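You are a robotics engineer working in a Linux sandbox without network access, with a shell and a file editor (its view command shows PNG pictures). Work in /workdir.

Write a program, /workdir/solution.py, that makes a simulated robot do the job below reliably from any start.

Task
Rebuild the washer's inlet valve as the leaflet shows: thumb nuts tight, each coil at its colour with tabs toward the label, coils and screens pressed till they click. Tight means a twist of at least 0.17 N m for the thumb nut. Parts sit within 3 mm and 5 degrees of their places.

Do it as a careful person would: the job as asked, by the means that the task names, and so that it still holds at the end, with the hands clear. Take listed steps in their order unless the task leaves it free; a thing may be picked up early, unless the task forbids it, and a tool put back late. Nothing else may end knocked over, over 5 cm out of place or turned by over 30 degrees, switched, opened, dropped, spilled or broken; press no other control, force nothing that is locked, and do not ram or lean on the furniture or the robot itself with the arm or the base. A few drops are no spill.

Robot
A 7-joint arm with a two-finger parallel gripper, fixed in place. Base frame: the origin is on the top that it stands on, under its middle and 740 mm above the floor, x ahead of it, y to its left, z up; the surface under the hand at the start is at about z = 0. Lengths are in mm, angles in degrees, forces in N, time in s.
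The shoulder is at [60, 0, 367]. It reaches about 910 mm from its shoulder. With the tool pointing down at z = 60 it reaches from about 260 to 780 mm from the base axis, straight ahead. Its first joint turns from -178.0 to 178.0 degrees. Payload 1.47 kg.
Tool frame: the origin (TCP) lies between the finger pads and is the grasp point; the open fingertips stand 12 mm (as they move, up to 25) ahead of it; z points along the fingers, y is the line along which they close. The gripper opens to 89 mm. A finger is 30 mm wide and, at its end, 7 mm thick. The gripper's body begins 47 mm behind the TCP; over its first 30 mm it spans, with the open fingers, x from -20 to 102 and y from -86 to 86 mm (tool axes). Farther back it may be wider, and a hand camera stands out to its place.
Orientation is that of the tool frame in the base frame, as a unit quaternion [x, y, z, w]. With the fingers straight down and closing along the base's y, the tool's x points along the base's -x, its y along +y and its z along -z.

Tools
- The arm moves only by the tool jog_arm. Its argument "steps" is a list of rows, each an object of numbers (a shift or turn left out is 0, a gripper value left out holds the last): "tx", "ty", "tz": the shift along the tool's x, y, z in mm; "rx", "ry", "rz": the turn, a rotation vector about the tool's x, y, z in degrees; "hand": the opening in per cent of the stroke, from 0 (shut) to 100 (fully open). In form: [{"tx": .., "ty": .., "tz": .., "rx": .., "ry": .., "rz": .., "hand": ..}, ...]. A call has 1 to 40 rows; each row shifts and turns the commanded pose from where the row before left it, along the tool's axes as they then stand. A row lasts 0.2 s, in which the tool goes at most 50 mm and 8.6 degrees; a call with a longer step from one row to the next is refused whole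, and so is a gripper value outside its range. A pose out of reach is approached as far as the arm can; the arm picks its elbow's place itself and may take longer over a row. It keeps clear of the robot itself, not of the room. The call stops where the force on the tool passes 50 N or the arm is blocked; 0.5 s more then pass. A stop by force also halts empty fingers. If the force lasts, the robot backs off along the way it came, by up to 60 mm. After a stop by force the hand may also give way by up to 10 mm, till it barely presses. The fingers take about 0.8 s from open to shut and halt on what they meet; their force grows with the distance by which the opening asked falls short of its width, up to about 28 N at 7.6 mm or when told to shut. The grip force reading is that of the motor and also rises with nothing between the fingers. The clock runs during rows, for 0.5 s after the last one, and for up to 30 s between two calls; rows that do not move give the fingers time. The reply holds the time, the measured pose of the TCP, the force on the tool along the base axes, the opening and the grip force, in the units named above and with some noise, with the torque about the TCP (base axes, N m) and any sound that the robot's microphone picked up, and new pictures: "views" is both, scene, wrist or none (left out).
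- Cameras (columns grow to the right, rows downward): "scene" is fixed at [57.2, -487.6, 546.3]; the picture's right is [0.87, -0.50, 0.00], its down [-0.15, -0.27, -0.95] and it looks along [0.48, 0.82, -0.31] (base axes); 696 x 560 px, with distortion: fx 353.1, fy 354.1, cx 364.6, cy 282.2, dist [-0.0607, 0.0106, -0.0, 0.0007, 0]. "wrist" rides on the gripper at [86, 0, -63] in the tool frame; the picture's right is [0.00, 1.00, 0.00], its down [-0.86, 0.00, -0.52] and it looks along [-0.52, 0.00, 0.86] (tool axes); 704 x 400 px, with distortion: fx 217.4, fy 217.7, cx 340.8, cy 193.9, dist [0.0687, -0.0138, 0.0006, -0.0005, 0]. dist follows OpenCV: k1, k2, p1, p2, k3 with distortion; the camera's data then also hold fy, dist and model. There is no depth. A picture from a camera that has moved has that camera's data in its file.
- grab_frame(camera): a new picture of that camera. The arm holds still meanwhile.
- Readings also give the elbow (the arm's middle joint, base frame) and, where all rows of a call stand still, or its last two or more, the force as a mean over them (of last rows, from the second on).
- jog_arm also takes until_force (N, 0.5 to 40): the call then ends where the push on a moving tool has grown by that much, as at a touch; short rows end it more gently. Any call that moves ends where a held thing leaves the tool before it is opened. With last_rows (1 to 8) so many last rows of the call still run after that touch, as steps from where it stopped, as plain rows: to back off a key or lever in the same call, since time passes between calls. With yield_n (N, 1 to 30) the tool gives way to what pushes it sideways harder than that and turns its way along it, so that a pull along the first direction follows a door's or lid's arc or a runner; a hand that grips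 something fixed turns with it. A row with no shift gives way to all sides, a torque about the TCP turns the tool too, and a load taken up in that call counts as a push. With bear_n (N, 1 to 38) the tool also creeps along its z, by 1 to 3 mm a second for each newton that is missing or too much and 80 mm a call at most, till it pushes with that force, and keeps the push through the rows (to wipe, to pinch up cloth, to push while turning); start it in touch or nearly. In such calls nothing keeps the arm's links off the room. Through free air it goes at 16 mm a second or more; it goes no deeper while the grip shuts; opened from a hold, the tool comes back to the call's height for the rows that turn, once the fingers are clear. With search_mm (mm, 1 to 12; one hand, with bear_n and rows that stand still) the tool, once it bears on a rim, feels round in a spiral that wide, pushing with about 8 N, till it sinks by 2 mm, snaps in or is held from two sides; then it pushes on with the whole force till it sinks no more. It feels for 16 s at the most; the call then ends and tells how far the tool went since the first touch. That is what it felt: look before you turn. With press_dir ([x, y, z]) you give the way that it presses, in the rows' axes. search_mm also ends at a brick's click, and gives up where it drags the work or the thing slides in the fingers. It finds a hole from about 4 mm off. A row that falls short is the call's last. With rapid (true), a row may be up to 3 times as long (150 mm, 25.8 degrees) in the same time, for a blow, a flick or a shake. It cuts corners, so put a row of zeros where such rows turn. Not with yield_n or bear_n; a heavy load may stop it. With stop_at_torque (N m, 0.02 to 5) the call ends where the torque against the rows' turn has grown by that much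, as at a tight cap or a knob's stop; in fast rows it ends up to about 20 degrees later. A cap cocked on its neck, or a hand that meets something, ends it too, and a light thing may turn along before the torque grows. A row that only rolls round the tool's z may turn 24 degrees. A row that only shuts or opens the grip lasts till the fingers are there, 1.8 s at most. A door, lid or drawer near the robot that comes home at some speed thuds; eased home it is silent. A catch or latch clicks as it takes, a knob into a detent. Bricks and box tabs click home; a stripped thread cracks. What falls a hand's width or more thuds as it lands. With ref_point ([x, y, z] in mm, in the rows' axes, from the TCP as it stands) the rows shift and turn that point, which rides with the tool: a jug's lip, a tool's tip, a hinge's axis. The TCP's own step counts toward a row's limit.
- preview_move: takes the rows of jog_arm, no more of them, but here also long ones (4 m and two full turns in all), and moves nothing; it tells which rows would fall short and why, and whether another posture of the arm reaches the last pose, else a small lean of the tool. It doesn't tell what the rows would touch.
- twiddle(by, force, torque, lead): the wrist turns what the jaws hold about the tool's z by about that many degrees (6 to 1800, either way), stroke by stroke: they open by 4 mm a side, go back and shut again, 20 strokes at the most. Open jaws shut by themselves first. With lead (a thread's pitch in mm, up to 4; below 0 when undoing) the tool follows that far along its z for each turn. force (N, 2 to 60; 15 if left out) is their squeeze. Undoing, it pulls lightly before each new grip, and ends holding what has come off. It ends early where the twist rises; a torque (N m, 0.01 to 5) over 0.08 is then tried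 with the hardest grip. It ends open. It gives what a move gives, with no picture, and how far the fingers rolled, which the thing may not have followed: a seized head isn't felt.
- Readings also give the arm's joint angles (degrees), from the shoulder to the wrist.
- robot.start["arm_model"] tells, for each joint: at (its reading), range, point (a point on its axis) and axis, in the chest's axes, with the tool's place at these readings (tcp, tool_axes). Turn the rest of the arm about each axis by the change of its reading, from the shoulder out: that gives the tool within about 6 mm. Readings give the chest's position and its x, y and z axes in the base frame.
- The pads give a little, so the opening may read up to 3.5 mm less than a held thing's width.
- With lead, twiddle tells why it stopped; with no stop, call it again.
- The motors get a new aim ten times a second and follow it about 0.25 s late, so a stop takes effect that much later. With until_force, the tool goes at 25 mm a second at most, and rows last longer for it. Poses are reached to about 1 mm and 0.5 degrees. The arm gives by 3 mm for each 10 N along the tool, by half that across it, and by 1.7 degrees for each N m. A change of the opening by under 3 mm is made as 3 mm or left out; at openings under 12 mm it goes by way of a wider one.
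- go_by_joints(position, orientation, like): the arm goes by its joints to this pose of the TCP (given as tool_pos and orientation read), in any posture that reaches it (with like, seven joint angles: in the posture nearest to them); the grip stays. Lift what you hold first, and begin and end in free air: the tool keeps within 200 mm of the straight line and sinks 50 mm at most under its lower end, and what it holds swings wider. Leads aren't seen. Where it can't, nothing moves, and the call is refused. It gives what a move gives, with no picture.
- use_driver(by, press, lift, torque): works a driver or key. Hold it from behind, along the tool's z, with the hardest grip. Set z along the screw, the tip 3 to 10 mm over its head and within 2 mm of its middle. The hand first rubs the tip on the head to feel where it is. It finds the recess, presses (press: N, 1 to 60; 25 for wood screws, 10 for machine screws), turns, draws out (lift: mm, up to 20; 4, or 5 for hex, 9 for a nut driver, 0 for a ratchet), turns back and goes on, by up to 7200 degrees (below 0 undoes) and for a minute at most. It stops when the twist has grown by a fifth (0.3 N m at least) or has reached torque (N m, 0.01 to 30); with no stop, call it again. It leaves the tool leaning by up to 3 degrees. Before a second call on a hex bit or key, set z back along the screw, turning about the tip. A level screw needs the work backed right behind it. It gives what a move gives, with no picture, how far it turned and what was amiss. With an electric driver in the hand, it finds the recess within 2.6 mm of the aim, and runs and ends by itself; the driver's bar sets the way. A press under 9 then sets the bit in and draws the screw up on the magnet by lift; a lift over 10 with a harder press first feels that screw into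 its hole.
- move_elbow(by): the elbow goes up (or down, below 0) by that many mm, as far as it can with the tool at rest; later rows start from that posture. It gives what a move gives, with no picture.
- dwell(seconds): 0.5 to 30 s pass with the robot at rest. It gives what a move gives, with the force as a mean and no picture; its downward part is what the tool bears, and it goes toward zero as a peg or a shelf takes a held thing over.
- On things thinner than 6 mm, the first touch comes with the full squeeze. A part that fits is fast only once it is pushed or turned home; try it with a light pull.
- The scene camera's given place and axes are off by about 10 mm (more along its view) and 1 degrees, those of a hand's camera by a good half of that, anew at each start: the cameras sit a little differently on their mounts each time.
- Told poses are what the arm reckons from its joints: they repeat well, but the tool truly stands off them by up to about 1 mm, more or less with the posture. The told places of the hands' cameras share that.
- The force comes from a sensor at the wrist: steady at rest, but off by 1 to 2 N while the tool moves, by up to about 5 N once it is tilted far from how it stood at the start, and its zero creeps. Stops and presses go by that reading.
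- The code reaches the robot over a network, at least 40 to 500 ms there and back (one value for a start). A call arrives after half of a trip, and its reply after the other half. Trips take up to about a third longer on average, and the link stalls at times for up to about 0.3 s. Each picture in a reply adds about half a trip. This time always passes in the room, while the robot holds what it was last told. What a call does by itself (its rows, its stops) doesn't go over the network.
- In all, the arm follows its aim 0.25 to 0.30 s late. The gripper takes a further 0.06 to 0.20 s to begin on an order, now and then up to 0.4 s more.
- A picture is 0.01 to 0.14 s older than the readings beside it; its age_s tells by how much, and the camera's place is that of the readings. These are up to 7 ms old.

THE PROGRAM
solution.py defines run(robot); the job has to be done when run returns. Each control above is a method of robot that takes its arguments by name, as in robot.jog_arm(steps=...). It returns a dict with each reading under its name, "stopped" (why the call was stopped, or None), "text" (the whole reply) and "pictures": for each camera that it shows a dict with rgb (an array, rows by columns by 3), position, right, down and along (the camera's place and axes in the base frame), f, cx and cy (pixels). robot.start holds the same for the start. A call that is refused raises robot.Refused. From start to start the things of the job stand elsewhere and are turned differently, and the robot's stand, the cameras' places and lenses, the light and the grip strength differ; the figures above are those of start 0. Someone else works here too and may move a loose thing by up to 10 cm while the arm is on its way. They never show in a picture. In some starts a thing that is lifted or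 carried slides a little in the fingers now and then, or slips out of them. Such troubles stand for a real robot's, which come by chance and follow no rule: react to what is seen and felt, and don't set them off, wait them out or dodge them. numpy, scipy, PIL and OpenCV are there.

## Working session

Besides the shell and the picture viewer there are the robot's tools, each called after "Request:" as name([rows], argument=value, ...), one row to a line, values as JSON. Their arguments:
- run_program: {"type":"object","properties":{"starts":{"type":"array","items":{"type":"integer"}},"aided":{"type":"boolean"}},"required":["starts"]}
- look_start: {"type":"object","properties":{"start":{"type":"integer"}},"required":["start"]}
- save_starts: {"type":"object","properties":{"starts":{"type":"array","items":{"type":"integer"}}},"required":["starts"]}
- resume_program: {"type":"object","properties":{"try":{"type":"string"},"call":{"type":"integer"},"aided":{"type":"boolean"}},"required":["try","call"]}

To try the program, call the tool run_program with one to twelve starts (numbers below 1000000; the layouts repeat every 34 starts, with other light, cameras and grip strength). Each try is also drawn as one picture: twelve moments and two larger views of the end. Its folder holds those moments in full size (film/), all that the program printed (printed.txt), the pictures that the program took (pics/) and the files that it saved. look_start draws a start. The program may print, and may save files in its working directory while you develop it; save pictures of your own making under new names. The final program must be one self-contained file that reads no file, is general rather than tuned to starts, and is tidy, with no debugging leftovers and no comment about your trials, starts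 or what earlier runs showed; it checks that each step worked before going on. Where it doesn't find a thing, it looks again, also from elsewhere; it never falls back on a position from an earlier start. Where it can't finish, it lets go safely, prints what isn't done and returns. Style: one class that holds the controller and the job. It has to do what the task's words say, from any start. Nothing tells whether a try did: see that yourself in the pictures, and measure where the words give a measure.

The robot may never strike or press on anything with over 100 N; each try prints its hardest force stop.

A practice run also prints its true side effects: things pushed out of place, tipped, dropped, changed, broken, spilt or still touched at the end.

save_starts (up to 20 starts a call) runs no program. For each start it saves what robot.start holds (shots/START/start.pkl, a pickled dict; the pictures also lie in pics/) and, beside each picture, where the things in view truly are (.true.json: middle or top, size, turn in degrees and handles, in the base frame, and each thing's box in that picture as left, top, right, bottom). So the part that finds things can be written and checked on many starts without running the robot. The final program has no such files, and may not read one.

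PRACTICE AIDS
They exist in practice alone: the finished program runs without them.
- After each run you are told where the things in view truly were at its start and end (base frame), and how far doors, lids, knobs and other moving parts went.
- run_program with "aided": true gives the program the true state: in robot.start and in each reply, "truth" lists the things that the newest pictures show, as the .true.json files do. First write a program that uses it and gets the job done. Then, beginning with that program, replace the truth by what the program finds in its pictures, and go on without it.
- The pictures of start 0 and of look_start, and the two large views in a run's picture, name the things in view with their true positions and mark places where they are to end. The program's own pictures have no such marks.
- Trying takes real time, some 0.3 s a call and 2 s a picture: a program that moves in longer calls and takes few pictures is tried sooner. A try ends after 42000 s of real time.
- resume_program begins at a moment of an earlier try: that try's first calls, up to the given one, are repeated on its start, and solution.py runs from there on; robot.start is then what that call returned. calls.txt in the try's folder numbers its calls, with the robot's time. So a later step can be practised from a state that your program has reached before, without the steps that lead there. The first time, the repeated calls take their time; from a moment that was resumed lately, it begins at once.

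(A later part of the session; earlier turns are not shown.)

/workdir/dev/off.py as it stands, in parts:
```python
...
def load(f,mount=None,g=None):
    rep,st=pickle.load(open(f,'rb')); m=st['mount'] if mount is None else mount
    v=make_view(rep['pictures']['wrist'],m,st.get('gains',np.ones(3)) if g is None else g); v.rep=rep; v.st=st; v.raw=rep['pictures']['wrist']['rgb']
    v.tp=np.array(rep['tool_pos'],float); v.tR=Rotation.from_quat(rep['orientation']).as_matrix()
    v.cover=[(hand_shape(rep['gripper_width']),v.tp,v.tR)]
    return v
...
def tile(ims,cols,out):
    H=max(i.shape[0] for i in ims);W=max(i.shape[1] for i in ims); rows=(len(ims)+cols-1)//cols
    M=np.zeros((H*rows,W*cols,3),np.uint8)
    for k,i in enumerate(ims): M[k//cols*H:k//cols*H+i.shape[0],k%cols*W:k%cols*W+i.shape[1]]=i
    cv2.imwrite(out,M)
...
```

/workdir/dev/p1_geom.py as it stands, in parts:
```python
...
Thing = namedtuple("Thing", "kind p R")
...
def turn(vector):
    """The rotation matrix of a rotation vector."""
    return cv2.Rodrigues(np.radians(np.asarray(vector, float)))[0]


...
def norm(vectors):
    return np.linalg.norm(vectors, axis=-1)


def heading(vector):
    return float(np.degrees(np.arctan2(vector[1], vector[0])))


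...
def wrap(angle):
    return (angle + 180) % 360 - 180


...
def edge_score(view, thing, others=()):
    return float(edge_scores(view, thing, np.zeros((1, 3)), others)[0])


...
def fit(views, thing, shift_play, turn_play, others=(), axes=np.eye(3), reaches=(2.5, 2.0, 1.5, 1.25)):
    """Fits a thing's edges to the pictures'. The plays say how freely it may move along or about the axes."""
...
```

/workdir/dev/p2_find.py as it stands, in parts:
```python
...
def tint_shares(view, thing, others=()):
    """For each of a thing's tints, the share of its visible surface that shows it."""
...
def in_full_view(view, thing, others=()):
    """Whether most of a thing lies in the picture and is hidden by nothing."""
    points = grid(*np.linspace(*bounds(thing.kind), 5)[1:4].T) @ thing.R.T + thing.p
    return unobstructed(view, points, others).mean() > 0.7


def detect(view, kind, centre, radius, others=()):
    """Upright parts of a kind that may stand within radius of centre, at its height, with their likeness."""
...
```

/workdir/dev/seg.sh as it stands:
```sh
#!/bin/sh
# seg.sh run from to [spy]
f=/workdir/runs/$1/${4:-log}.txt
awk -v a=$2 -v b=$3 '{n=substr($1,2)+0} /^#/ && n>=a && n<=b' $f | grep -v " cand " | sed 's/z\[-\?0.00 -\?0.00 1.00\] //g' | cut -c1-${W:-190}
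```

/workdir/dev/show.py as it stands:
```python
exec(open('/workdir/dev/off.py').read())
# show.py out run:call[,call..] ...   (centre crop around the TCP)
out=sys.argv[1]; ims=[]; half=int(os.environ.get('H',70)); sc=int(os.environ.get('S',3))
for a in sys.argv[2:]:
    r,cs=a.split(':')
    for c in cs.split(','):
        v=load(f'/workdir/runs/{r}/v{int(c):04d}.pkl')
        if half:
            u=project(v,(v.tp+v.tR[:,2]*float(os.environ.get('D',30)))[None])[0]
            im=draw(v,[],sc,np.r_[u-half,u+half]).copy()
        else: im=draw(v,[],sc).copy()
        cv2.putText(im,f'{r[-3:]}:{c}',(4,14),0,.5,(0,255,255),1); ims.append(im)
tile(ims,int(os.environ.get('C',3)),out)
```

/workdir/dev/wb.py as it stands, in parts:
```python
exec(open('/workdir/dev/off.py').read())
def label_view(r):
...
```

```bash
cd /workdir/dev; cat off.py; cat > q.py <<'E'
exec(open('/workdir/dev/off.py').read())
for n in (228,291,418,434):
    v=load(f'/workdir/runs/017_start111/v{n:04d}.pkl'); V=Thing(*v.st['valve'])
    t=Thing('yellow coil',np.array([692.5,66.5,V.p[2]+5]),turn(-14*Z))
    t=fit([v],t,[2,2,0],[0,0,3])
    print(n,v.st['gains'],edge_score(v,t),tint_shares(v,t),in_full_view(v,t,[V]),[(round(s,2),p.p.round(),round(heading(p.R[:,0]))) for s,p in detect(v,t.kind,t.p,0,[V])], norm((v.st['tall']-t.p)[:,:2]).min())
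E
python3 q.py
```

```text
import pickle,glob,time,sys,os
for f in ("p1_geom.py","p2_find.py"):
    if os.path.exists('/workdir/dev/'+f): exec(open('/workdir/dev/'+f).read())
np.set_printoptions(precision=2,suppress=True,linewidth=170)
def load(f,mount=None,g=None):
    rep,st=pickle.load(open(f,'rb')); m=st['mount'] if mount is None else mount
    v=make_view(rep['pictures']['wrist'],m,st.get('gains',np.ones(3)) if g is None else g); v.rep=rep; v.st=st; v.raw=rep['pictures']['wrist']['rgb']
    v.tp=np.array(rep['tool_pos'],float); v.tR=Rotation.from_quat(rep['orientation']).as_matrix()
    v.cover=[(hand_shape(rep['gripper_width']),v.tp,v.tR)]
    return v
def true_things(T):
    z0=[t for t in T if t['name']=='inlet valve body'][0]['foot_top_z'][0]; out=[]
    for t in T:
        k=t['name'].replace('inlet screen','screen')
        if k in SHAPES: out.append(Thing(k,np.r_[t['centre'][:2],z0+(13 if 'plate' in k else 5)],turn(Z*t['yaw'])))
    return out
def draw(v,things,sc=2,box=None):
    im=cv2.resize(np.ascontiguousarray(v.raw[:,:,::-1]),None,fx=sc,fy=sc,interpolation=cv2.INTER_CUBIC)
    for i,t in enumerate(things):
        for p in project(v,seen_edges(v,t)[0]): cv2.circle(im,tuple(np.round((p+.5)*sc-.5).astype(int)),0 if sc<3 else 1,[(255,0,255),(0,255,0),(255,255,0)][i%3],-1)
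    if box is not None: x0,y0,x1,y1=(np.maximum(box,0)*sc).astype(int); im=im[y0:y1,x0:x1]
    return im
def tile(ims,cols,out):
    H=max(i.shape[0] for i in ims);W=max(i.shape[1] for i in ims); rows=(len(ims)+cols-1)//cols
    M=np.zeros((H*rows,W*cols,3),np.uint8)
    for k,i in enumerate(ims): M[k//cols*H:k//cols*H+i.shape[0],k%cols*W:k%cols*W+i.shape[1]]=i
    cv2.imwrite(out,M)
S9=(1,2,3,5,6,11,12,30)
def run9(s):
    fs=sorted(glob.glob(f'/workdir/runs/009_start{s}/v*.pkl')); st=pickle.load(open(fs[-1],'rb'))[1]
    return [load(f,st['mount']) for f in fs],pickle.load(open(f'/workdir/runs/009_start{s}/truth0.pkl','rb')),st
def held_of(v):
    return placed(Thing(*v.st['held']),v.tp,v.tR)
def crop(v,things,sc=4,half=40,over=True):
    u=project(v,middle_of(things[0])[None])[0]
    return draw(v,things if over else [],sc,np.r_[u-half,u+half])
228 [0.99 0.98 1.03] 0.7953459915057483 [np.float64(1.0)] False [] 226.69855504326688
291 [0.99 0.98 1.03] 0.6009007416577853 [np.float64(0.625)] False [] 226.412984969029
418 [0.99 0.98 1.03] 0.8184045230651973 [] False [] 226.48994589663502
434 [0.99 0.98 1.03] 0.6494200040098738 [np.float64(1.0), np.float64(0.23529411764705882)] True [(np.float64(0.06), array([693.,  66.,  -3.]), 78), (np.float64(0.07), array([693.,  66.,  -3.]), 167), (np.float64(0.0), array([693.,  66.,  -3.]), -102), (np.float64(0.23), array([693.,  66.,  -3.]), -12)] 226.85763791036175
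```

```bash
cd /workdir/dev; cat tr.py; python3 tr.py 017_start102 "valve body" 540 601 | cut -c1-120 | uniq -f1 | head -20; python3 tr.py 017_start102 "blue coil" 540 601 | cut -c1-120 | head -5;  W=170 ./seg.sh 017_start103 286 340 | head -40; for r in 106:389 107:424 120:445; do W=200 ./seg.sh 017_start${r%:*} ${r#*:} $((${r#*:}+8)); done
```

```text
import pickle,sys,glob,numpy as np
# tr.py run kind from to : true poses of a kind in successive pictures (only changes)
r,kind,a,b=sys.argv[1:5]; seen=set()
for f in sorted(glob.glob(f'/workdir/runs/{r}/v*.pkl')):
    n=int(f[-8:-4])
    if int(a)<=n<=int(b):
        for t in pickle.load(open(f,'rb'))[0].get('truth') or []:
            k=(t['name'],tuple(t['centre']),t.get('yaw'),t.get('tilt'))
            if kind in t['name'] and k not in seen: seen.add(k); print(n,*k)
541 inlet valve body (487.0, 269.0, 21.0) -173.0 0
592 inlet valve body (486.0, 232.0, 21.0) -149.0 0
596 inlet valve body (487.0, 232.0, 21.0) -149.0 0
541 blue coil (733.0, 213.0, 14.0) -2.0 0
546 blue coil (752.0, 217.0, 9.0) 106.0 90
#286 seat thumb nut 0.62 (1.00) 0.55 0.65
#286       TRUE thumb nut [422.0, 184.0, 57.0] y3.0 t0 [48.0, 65.0]
#286 ===== thumb nut 80.00 60.23
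#291 grip [631.53 117.10 37.26] -168.42 [0.00 0.00 -1.00]
#297 sight 0.45 <thumb nut [618.26 126.28 4.28] t0 yaw-0.0>
#299 sighted <thumb nut [620.28 125.78 7.38] t0 yaw-0.0>
#299       TRUE thumb nut [654.0, 180.0, 13.0] y2.0 t0 [4.0, 21.0]
#301 sighted <thumb nut [622.42 126.02 11.15] t0 yaw-0.0>
#301       TRUE thumb nut [654.0, 180.0, 13.0] y2.0 t0 [4.0, 21.0]
#303 TROUBLE the thumb nut isn't in the fingers
#304 ===== thumb nut 80.00 70.62
#309 grip [653.75 179.91 37.26] -163.14 [0.00 0.00 -1.00]
#315 sight 0.82 <thumb nut [654.20 179.74 4.28] t0 yaw-0.0>
#317 sighted <thumb nut [654.20 179.75 4.28] t0 yaw-0.0>
#317       TRUE thumb nut [754.0, 178.0, 13.0] y2.0 t0 [4.0, 21.0]
#319 sighted <thumb nut [654.19 179.72 4.28] t0 yaw-0.0>
#319       TRUE thumb nut [754.0, 178.0, 13.0] y2.0 t0 [4.0, 21.0]
#321 TROUBLE the thumb nut isn't in the fingers
#322 ===== thumb nut 80.00 77.03
#327 grip [753.64 177.81 37.72] -125.55 [0.03 0.04 -1.00]
#333 sight 0.80 <thumb nut [754.20 178.48 4.28] t0 yaw-0.0>
#335 sighted <thumb nut [754.32 178.77 4.84] t0 yaw-0.0>
#335       TRUE thumb nut [754.0, 178.0, 13.0] y2.0 t0 [4.0, 21.0]
#337 sighted <thumb nut [754.42 178.88 5.14] t0 yaw-0.0>
#337       TRUE thumb nut [754.0, 178.0, 13.0] y2.0 t0 [4.0, 21.0]
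#389 held (0.54, [0.94 -0.24 -0.00], [-0.00 -0.04 -0.01]) (0.67, [-1.22 -0.16 3.27], [0.01 0.47 -0.01]) 0.37
#389       TRUE red coil [448.0, 201.0, 118.0] y65.0 t0 [100.0, 136.0]
#389 SLID
#389 valve 0.72 [-0.10 -0.04 -0.00] 0.03
#391 held (0.64, [-0.23 -0.09 0.00], [-0.01 0.01 -0.01]) (0.64, [-0.21 -0.09 -0.06], [0.00 -0.03 -0.01]) 0.63
#391       TRUE red coil [448.0, 201.0, 108.0] y65.0 t0 [90.0, 126.0]
#391 valve 0.73 [-0.12 -0.06 -0.00] -0.01
#393 lower 4 [0.33 0.35 0.92] (-0.40, 0.20, 0.20) None
#393 height 0.92
#394 lower 20 [0.63 0.05 0.82] (-0.50, -0.10, 2.40) None
#395 lower 30 [0.93 0.45 -0.98] (0.30, 0.10, 1.50) snap
#424 held (0.25, [0.23 -0.05 -0.00], [-0.01 0.00 0.00]) (0.75, [-0.97 -0.02 4.96], [0.00 0.43 -0.01]) 0.24
#424       TRUE yellow coil [432.0, 294.0, 119.0] y-94.0 t1 [101.0, 138.0]
#424 SLID
#424 valve 0.79 [-0.40 -0.22 -0.00] -0.20
#426 held (0.72, [-0.42 -0.06 0.00], [-0.01 -0.00 -0.00]) (0.72, [-0.12 -0.11 -0.42], [-0.01 -0.12 -0.00]) 0.69
#426       TRUE yellow coil [431.0, 294.0, 111.0] y-94.0 t1 [92.0, 129.0]
#426 valve 0.80 [0.04 0.19 -0.00] 0.07
#428 lower 4 [0.38 0.47 0.69] (0.30, 0.10, 1.30) None
#428 height 0.69
#429 lower 20 [0.88 0.87 0.49] (-0.10, -0.10, 3.00) None
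#430 lower 30 [0.98 1.67 -1.11] (-0.40, 1.10, 1.90) snap
#445 held (0.31, [-0.10 -0.05 -0.00], [-0.02 0.01 0.02]) (0.73, [-0.61 0.06 3.83], [-0.00 0.17 0.00]) 0.30
#445       TRUE blue coil [449.0, 291.0, 113.0] y77.0 t0 [95.0, 131.0]
#445 SLID
#445 valve 0.75 [-0.06 -0.39 -0.00] 0.06
#447 held (0.70, [0.18 0.06 -0.00], [0.00 0.03 0.00]) (0.69, [0.25 0.06 0.05], [0.00 0.29 0.00]) 0.68
#447       TRUE blue coil [449.0, 291.0, 103.0] y77.0 t0 [85.0, 122.0]
#447 valve 0.71 [0.01 -0.23 -0.00] 0.06
#449 lower 4 [0.77 -0.05 1.43] (0.80, 0.20, 0.30) None
#449 height 1.43
#450 lower 20 [0.87 0.55 0.23] (1.20, 0.10, -0.80) snap
```

```bash
cd /workdir/dev; H=0 S=1 C=2 python3 show.py /tmp/a.png 017_start102:546,551 017_start103:299,319 017_start111:418,434 2>&1 | tail -1; ls ../runs/017_start102/v05[4-6]*
```

```text
FileNotFoundError: [Errno 2] No such file or directory: '/workdir/runs/017_start102/v0551.pkl'
../runs/017_start102/v0541.pkl
../runs/017_start102/v0546.pkl
../runs/017_start102/v0550.pkl
../runs/017_start102/v0552.pkl
../runs/017_start102/v0554.pkl
../runs/017_start102/v0556.pkl
../runs/017_start102/v0558.pkl
../runs/017_start102/v0560.pkl
../runs/017_start102/v0562.pkl
../runs/017_start102/v0566.pkl
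../runs/017_start102/v0568.pkl
```

```bash
cd /workdir/dev; H=0 S=1 C=2 python3 show.py /tmp/a.png 017_start102:546,550 017_start103:297,290 017_start111:418,434 2>&1 | tail -1
```

```text
FileNotFoundError: [Errno 2] No such file or directory: '/workdir/runs/017_start103/v0290.pkl'
```

View /tmp/a.png

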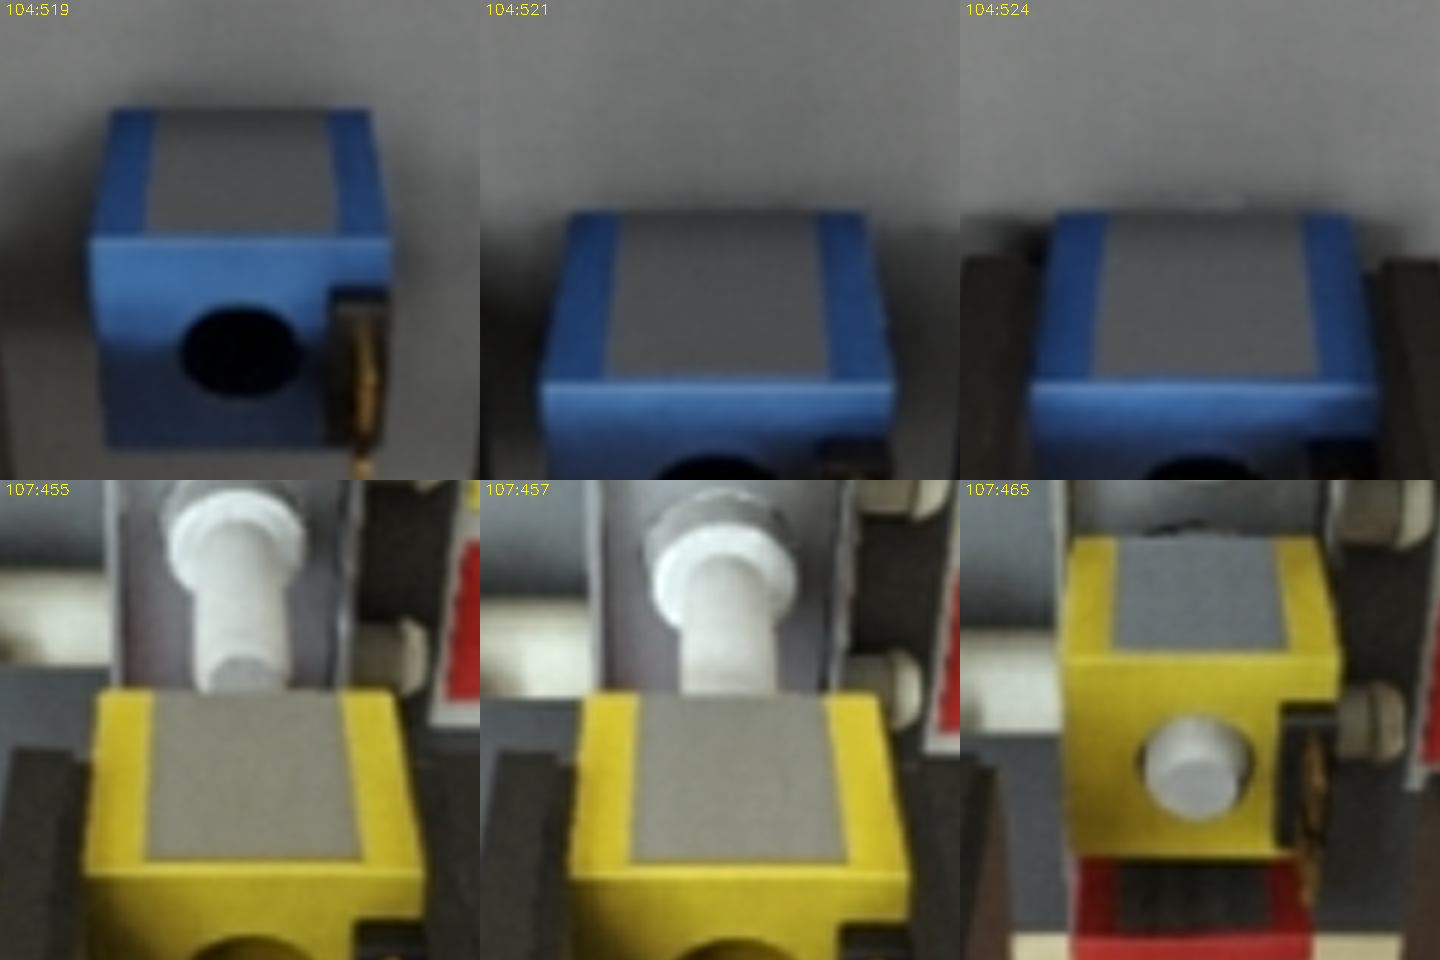

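```bash
cd /workdir/dev; grep "cand" ../runs/017_start103/log.txt | grep -E "nut|coil" | cut -c1-100 | head -12; H=0 S=1 C=2 python3 show.py /tmp/b.png 017_start102:546,550 017_start103:297,299 017_start111:418,434 2>&1 | tail -1
```

```text
#229    cand 0.76 <red coil [756.89 129.18 4.28] t0 yaw2.5>
#229    cand 0.76 <blue coil [692.09 126.37 4.28] t0 yaw2.0>
#229    cand 0.88 <thumb nut [724.59 182.77 4.28] t0 yaw-0.0>
#289    cand 0.72 <thumb nut [653.34 180.38 4.28] t0 yaw0.0>
#289    cand 0.47 <thumb nut [629.70 125.57 4.28] t0 yaw-0.0>
#291    cand 0.64 <blue coil [691.49 126.41 4.28] t0 yaw2.5>
#291    cand 0.60 <red coil [756.25 129.15 4.28] t0 yaw3.1>
#291    cand 0.88 <thumb nut [654.04 179.60 4.28] t0 yaw0.0>
#291    cand 0.44 <thumb nut [631.53 117.10 4.28] t0 yaw0.0>
#309    cand 0.91 <thumb nut [653.75 179.91 4.28] t0 yaw0.0>
#309    cand 0.60 <red coil [756.29 129.46 4.28] t0 yaw3.1>
#309    cand 0.50 <blue coil [691.31 126.20 4.28] t0 yaw2.1>
```

View /tmp/b.png

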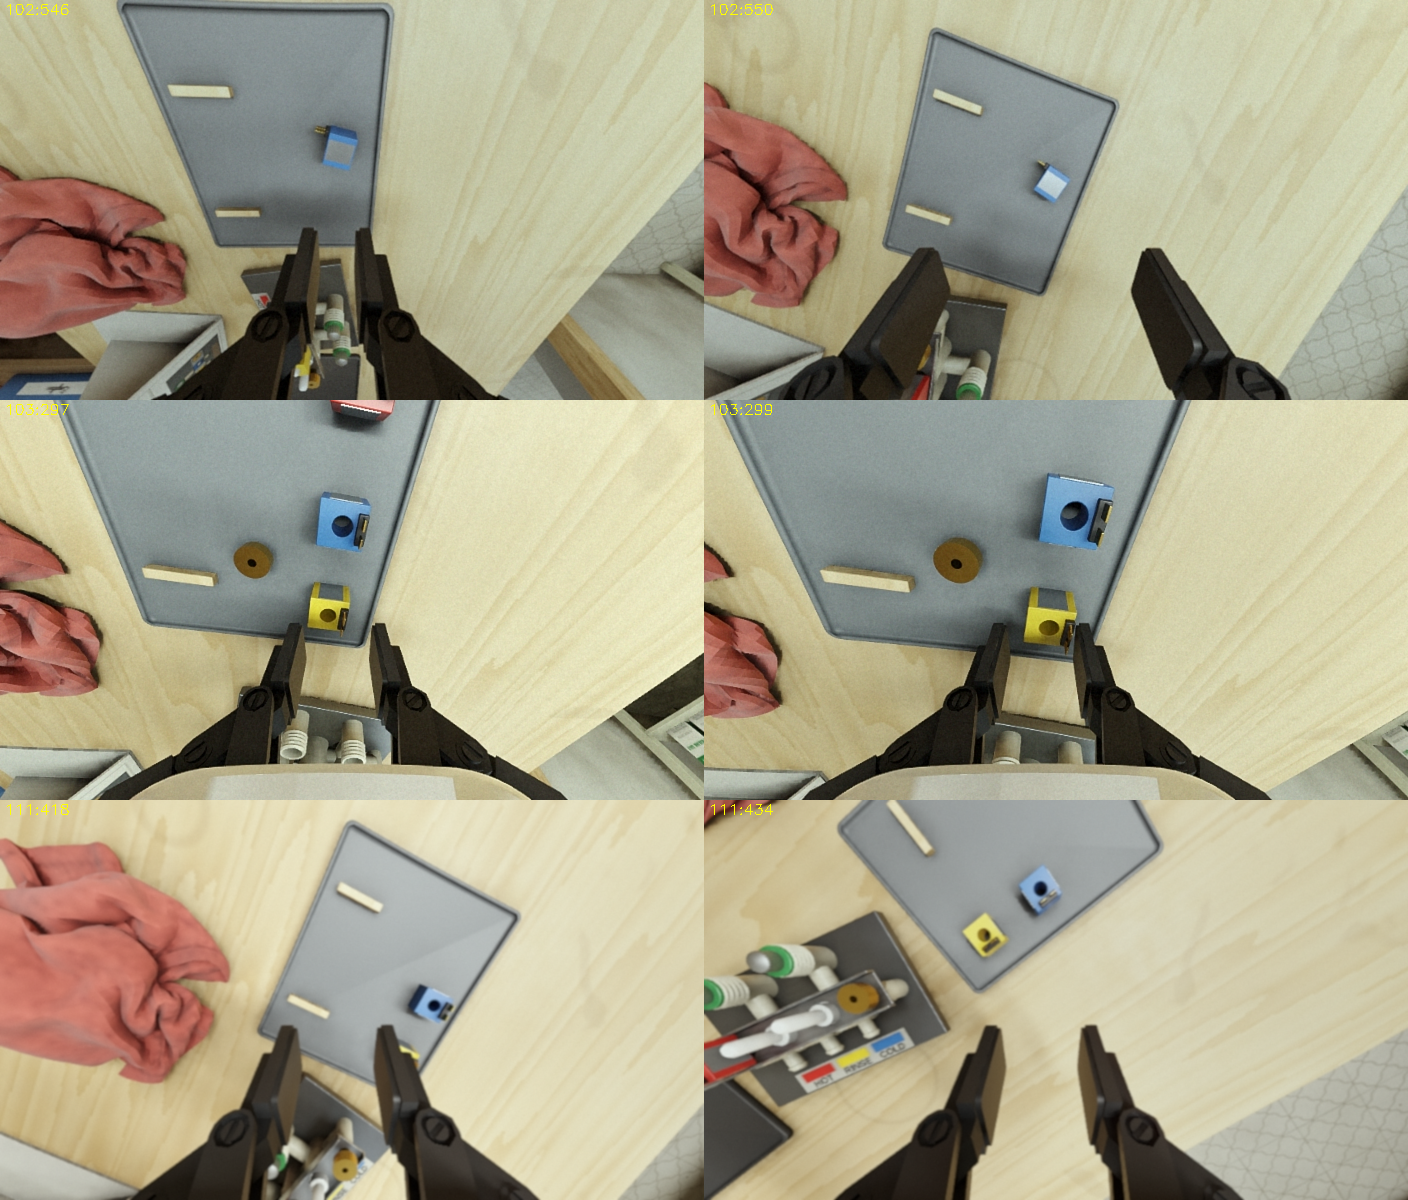

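```bash
cd /workdir/dev; cat > q.py <<'E'
exec(open('/workdir/dev/off.py').read())
ims=[]
for r,n,hit in (('017_start111',418,(217,352,256)),('017_start102',546,(238,626,262))):
    v=load(f'/workdir/runs/{r}/v{n:04d}.pkl'); T=v.st['tall'].astype(float)
    L=None
    for f in sorted(glob.glob(f'/workdir/runs/{r}/v*.pkl'))[:25]:
        for t in pickle.load(open(f,'rb'))[0]['truth']:
            if 'leaflet' in t['name'] and L is None: L=t
    print(L, T[:,2].max(), v.st['valve'][1])
    im=np.zeros((700,700,3),np.uint8); P=lambda p:(int(p[0]+100),int(800-p[1]))
    for p in T[np.argsort(T[:,2])]: cv2.circle(im,P(p),1,tuple(map(int,cv2.applyColorMap(np.uint8([[p[2]*.77]]),2)[0,0])),-1)
    cv2.circle(im,P(hit),6,(255,255,255),2); cv2.circle(im,P(v.st['valve'][1]),10,(0,255,0),2)
    if L:
        R=turn(Z*L['yaw']); s=np.array(L['size'])/2
        cv2.polylines(im,[np.array([P(L['centre']+R@(s*[a,b,0])) for a,b in((1,1),(1,-1),(-1,-1),(-1,1))])],True,(255,0,255))
    ims.append(im)
ims+= [cv2.resize(cv2.imread(sorted(glob.glob(f'/workdir/runs/{r}/film/*'))[0]),(700,560)) for r in ('017_start111','017_start102')]
tile(ims,2,'/tmp/c.png')
E
python3 q.py; W=400 ./seg.sh 017_start111 437 441 spy | grep -o "^#[0-9]*\|J\[.*"
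```

```text
{'name': 'inlet valve leaflet', 'centre': [283.0, 492.0, 124.0], 'size': [420.0, 193.0, 265.0], 'yaw': -20.0, 'tilt': 0, 'foot_top_z': [-9.0, 256.0]} 208.375 [524.65 142.12  -7.73]
{'name': 'inlet valve leaflet', 'centre': [284.0, 536.0, 123.0], 'size': [420.0, 193.0, 265.0], 'yaw': -10.0, 'tilt': 0, 'foot_top_z': [-9.0, 256.0]} 258.25 [487.17 273.79  -9.3 ]
#437
J[46.4, 49.1, -0.4, 79.6, 22.4, 38.6, -59.1]
#438
#439
#440
J[67.4, -24.7, -1.8, 166.2, 0.8, 9.5, -2.1]
#441
J[66.1, -1.5, 3.7, 139.9, -21.9, 30.2, 54.5]
```

View /tmp/c.png

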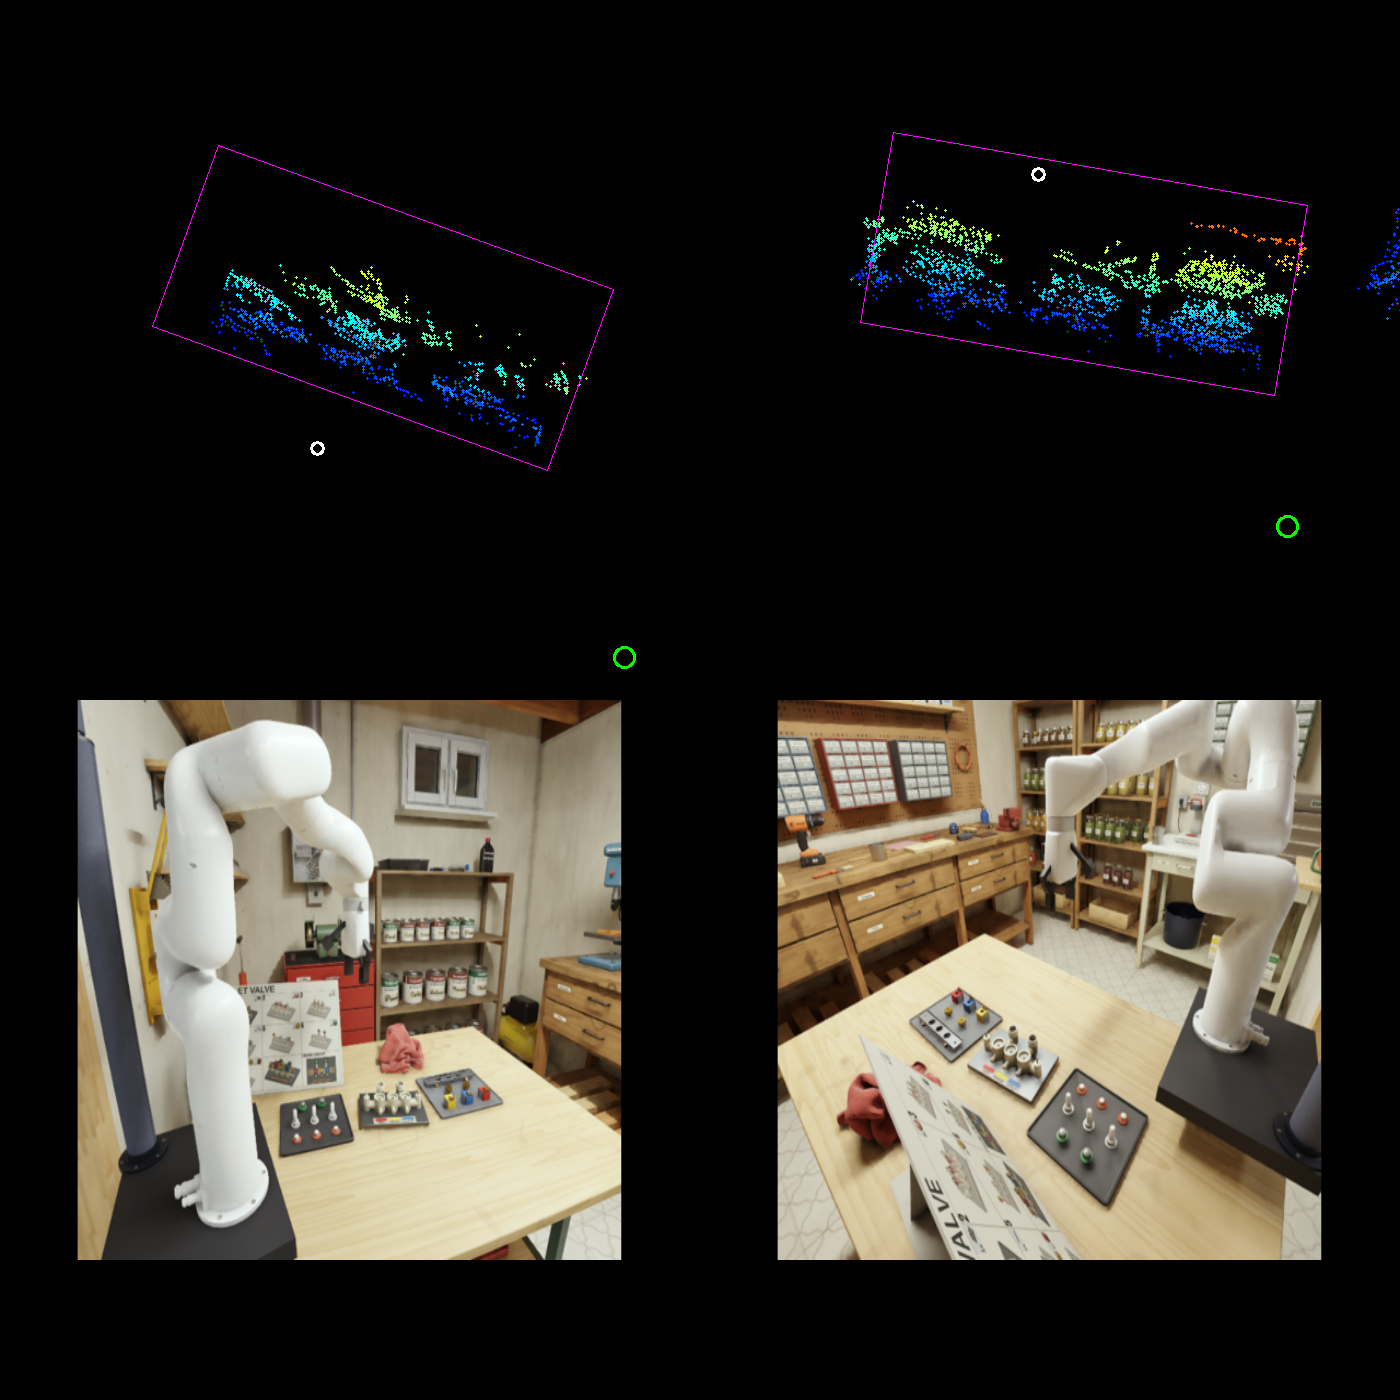

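```bash
cd /workdir/dev; cat ../runs/01[237]_*/log.txt | grep " sight " | awk '{k=$4" "$5; sub(/ \[.*/,"",k); print k, $3}' | sort | awk '{k=$1" "(NF>2?$2:""); a[k]=a[k]" "$NF; n[k]++} END{for(k in a) print k, n[k], substr(a[k],1,60)}'
cat > q.py <<'E'
exec(open('/workdir/dev/off.py').read())
for r in sorted(glob.glob('/workdir/runs/01[237]_*')):
    fs=sorted(glob.glob(r+'/v*.pkl')); st=pickle.load(open(fs[-1],'rb'))[1]; T=st['tall'].astype(float); z0=st['valve'][1][2]
    L=None
    for f in fs[:25]:
        for t in pickle.load(open(f,'rb'))[0]['truth']:
            if 'leaflet' in t['name'] and L is None: L=t
    if L is None or len(T)<10: print(r[-8:],len(T),L); continue
    m=np.median(T,0)
    x=least_squares(lambda x:(T-m)[:,:2]@x[:2]+x[2]-(T-m)[:,2],np.zeros(3),loss='cauchy',f_scale=10).x
    # search over headings with the known slope
    Y=np.arange(0,360,1.); 
    def dev(y): d=T[:,:2]@turn(Z*y)[:2,0]-T[:,2]/1.9; return np.median(np.abs(d-np.median(d)))
    y=min(Y,key=dev)
    loc=(T-L['centre'])@turn(Z*L['yaw']); out=(np.abs(loc[:,:2])>np.array(L['size'][:2])/2+20).any(1)
    print(r[-8:],len(T),L['size'],L['foot_top_z'][1]-z0,'slope %.2f'%norm(x[:2]),'yaw err %.1f %.1f'%(wrap(heading(x)-L['yaw']-90),wrap(y-L['yaw']-90)),np.percentile(loc[:,0],[1,99]).round(),'out',out.sum(),'foot y %.0f'%np.median(loc[:,1]-(T[:,2]-z0)/1.9))
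E
python3 q.py
```

```text
0.23 <retainer 1  0.23
0.73 <thumb 2  0.73 0.73
0.77 <thumb 3  0.77 0.77 0.77
0.63 <red 1  0.63
0.59 <diaphragm 1  0.59
0.76 <thumb 5  0.76 0.76 0.76 0.76 0.76
0.67 <thumb 1  0.67
0.77 <retainer 1  0.77
0.79 <thumb 4  0.79 0.79 0.79 0.79
0.37 <thumb 1  0.37
0.67 <blue 2  0.67 0.67
0.39 <diaphragm 1  0.39
<diaphragm  24  0.78 0.80 0.81 0.86 0.86 0.86 0.86 0.87 0.88 0.88 0.88 0.88
0.36 <thumb 1  0.36
0.79 <diaphragm 6  0.79 0.79 0.79 0.79 0.79 0.79
0.88 <diaphragm 7  0.88 0.88 0.88 0.88 0.88 0.88 0.88
0.57 <blue 1  0.57
0.27 <thumb 1  0.27
0.35 <thumb 1  0.35
0.66 <retainer 1  0.66
0.77 <screen 1  0.77
0.77 <diaphragm 2  0.77 0.77
0.75 <retainer 1  0.75
0.86 <diaphragm 8  0.86 0.86 0.86 0.86 0.86 0.86 0.86 0.86
0.68 <diaphragm 4  0.68 0.68 0.68 0.68
0.29 <thumb 1  0.29
0.65 <blue 1  0.65
0.67 <red 3  0.67 0.67 0.67
0.70 <red 1  0.70
0.49 <screen 1  0.49
0.75 <diaphragm 1  0.75
0.84 <diaphragm 6  0.84 0.84 0.84 0.84 0.84 0.84
0.66 <diaphragm 1  0.66
0.62 <red 2  0.62 0.62
0.06 <thumb 1  0.06
0.33 <diaphragm 1  0.33
0.48 <screen 1  0.48
0.45 <screen 1  0.45
0.73 <diaphragm 2  0.73 0.73
0.55 <diaphragm 1  0.55
0.82 <diaphragm 4  0.82 0.82 0.82 0.82
0.64 <diaphragm 3  0.64 0.64 0.64
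0.72 <guide 1  0.72
0.74 <screen 1  0.74
0.84 <retainer 1  0.84
0.47 <screen 2  0.47 0.47
0.31 <diaphragm 5  0.31 0.31 0.31 0.31 0.31
0.61 <blue 3  0.61 0.61 0.61
<guide tube 24  0.58 0.65 0.69 0.69 0.70 0.70 0.70 0.70 0.71 0.71 0.71 0.72
0.63 <blue 5  0.63 0.63 0.63 0.63 0.63
0.50 <guide 1  0.50
0.71 <diaphragm 4  0.71 0.71 0.71 0.71
0.71 <guide 3  0.71 0.71 0.71
0.80 <diaphragm 7  0.80 0.80 0.80 0.80 0.80 0.80 0.80
0.62 <diaphragm 1  0.62
<yellow coil 7  0.55 0.63 0.69 0.76 0.76 0.76 0.79
0.62 <guide 2  0.62 0.62
0.59 <red 2  0.59 0.59
0.74 <guide 4  0.74 0.74 0.74 0.74
0.70 <screen 2  0.35 0.70
0.70 <guide 2  0.70 0.70
0.61 <guide 1  0.61
0.65 <guide 1  0.65
0.60 <diaphragm 1  0.60
0.73 <guide 4  0.73 0.73 0.73 0.73
0.72 <screen 1  0.72
0.91 <diaphragm 3  0.91 0.91 0.91
0.68 <guide 2  0.68 0.68
0.60 <guide 1  0.60
0.64 <guide 4  0.64 0.64 0.64 0.64
0.68 <yellow 1  0.68
0.76 <guide 1  0.76
0.67 <guide 5  0.67 0.67 0.67 0.67 0.67
0.63 <guide 3  0.63 0.63 0.63
0.58 <guide 1  0.58
0.75 <guide 3  0.75 0.75 0.75
0.54 <guide 1  0.54
0.66 <guide 2  0.66 0.66
<retainer plate 8  0.75 0.76 0.76 0.77 0.78 0.80 0.80 0.81
0.69 <guide 1  0.69
<thumb nut 18  0.45 0.76 0.76 0.77 0.80 0.80 0.80 0.81 0.81 0.81 0.82 0.82
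0.82 <retainer 1  0.82
0.63 <yellow 1  0.29
0.59 <guide 2  0.59 0.59
<red coil 11  0.61 0.62 0.63 0.63 0.64 0.65 0.66 0.67 0.68 0.70 0.73
0.55 <screen 1  0.55
0.65 <yellow 4  0.30 0.40 0.65 0.65
0.04 <guide 1  0.02
0.49 <diaphragm 1  0.49
0.58 <red 1  0.58
0.89 <diaphragm 4  0.89 0.89 0.89 0.89
0.71 <retainer 3  0.71 0.71 0.71
0.80 <retainer 3  0.80 0.80 0.80
0.64 <yellow 1  0.10
0.76 <retainer 1  0.76
0.78 <diaphragm 6  0.78 0.78 0.78 0.78 0.78 0.78
0.56 <screen 1  0.56
0.87 <diaphragm 8  0.87 0.87 0.87 0.87 0.87 0.87 0.87 0.87
0.69 <diaphragm 3  0.69 0.69 0.69
0.66 <blue 2  0.66 0.66
0.53 <screen 2  0.53 0.53
0.36 <diaphragm 1  0.36
0.82 <screen 1  0.82
0.76 <diaphragm 3  0.76 0.76 0.76
0.85 <diaphragm 2  0.85 0.85
0.67 <diaphragm 2  0.67 0.67
<screen  16  0.55 0.56 0.59 0.67 0.75 0.76 0.78 0.79 0.79 0.81 0.81 0.81
0.81 <screen 2  0.81 0.81
0.51 <screen 1  0.51
0.74 <diaphragm 3  0.74 0.74 0.74
0.83 <diaphragm 5  0.83 0.83 0.83 0.83 0.83
0.65 <diaphragm 1  0.65
0.64 <blue 1  0.64
0.80 <screen 2  0.80 0.80
0.60 <red 1  0.60
0.32 <diaphragm 1  0.32
0.50 <screen 2  0.50 0.50
0.54 <diaphragm 4  0.54 0.54 0.54 0.54
0.81 <diaphragm 3  0.81 0.81 0.81
0.63 <diaphragm 2  0.63 0.63
0.69 <red 1  0.69
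0.72 <red 1  0.72
0.64 <red 1  0.64
0.68 <screen 1  0.61
0.03 <diaphragm 1  0.03
0.83 <retainer 4  0.83 0.83 0.83 0.83
0.70 <diaphragm 4  0.70 0.70 0.70 0.70
0.92 <diaphragm 2  0.92 0.92
0.82 <thumb 2  0.82 0.82
0.67 <screen 2  0.67 0.67
0.60 <blue 1  0.60
0.74 <yellow 2  0.74 0.74
0.81 <thumb 1  0.81
0.71 <yellow 2  0.71 0.71
0.66 <screen 1  0.66
0.90 <diaphragm 3  0.90 0.90 0.90
0.63 <screen 1  0.63
0.73 <yellow 4  0.73 0.73 0.73 0.73
0.68 <retainer 2  0.68 0.68
0.71 <thumb 1  0.71
0.75 <thumb 4  0.75 0.75 0.75 0.75
0.70 <yellow 5  0.60 0.70 0.70 0.70 0.70
<blue coil 7  0.62 0.63 0.66 0.67 0.68 0.70 0.75
0.83 <thumb 1  0.83
0.62 <screen 3  0.62 0.62 0.62
0.70 <thumb 1  0.70
0.74 <thumb 2  0.74 0.74
0.78 <thumb 3  0.78 0.78 0.78
0.14 <retainer 1  0.14
0.59 <blue 1  0.59
0.71 <red 1  0.71
_start37 1298 None
_start41 2139 None
_start45 1674 None
_start48 3542 [420.0, 193.0, 265.0] 265.1197687224135 slope 1.68 yaw err 0.4 0.0 [-219.  379.] out 447 foot y -92
_start52 2309 None
_start56 2955 None
_start62 1799 None
_start64 1465 None
start101 1414 None
start102 2204 [420.0, 193.0, 265.0] 265.82948721461287 slope 1.63 yaw err -0.3 0.0 [-217.  387.] out 272 foot y -90
start103 2549 None
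start104 2916 [420.0, 193.0, 265.0] 265.3438382074505 slope 1.68 yaw err -0.4 -1.0 [-200.  388.] out 344 foot y -91
start105 998 None
start106 1884 None
start107 1575 None
start102 2248 [420.0, 193.0, 265.0] 265.3042504677372 slope 1.63 yaw err -0.0 0.0 [-215.  380.] out 266 foot y -89
start103 2488 None
start106 1808 None
start107 1550 None
start109 2751 None
start110 2270 None
start111 1579 [420.0, 193.0, 265.0] 263.7300623838997 slope 0.69 yaw err 13.2 3.0 [-149.  503.] out 462 foot y -90
start120 2350 [420.0, 193.0, 265.0] 265.1131227386064 slope 1.67 yaw err 1.1 1.0 [-222.  457.] out 338 foot y -92
```

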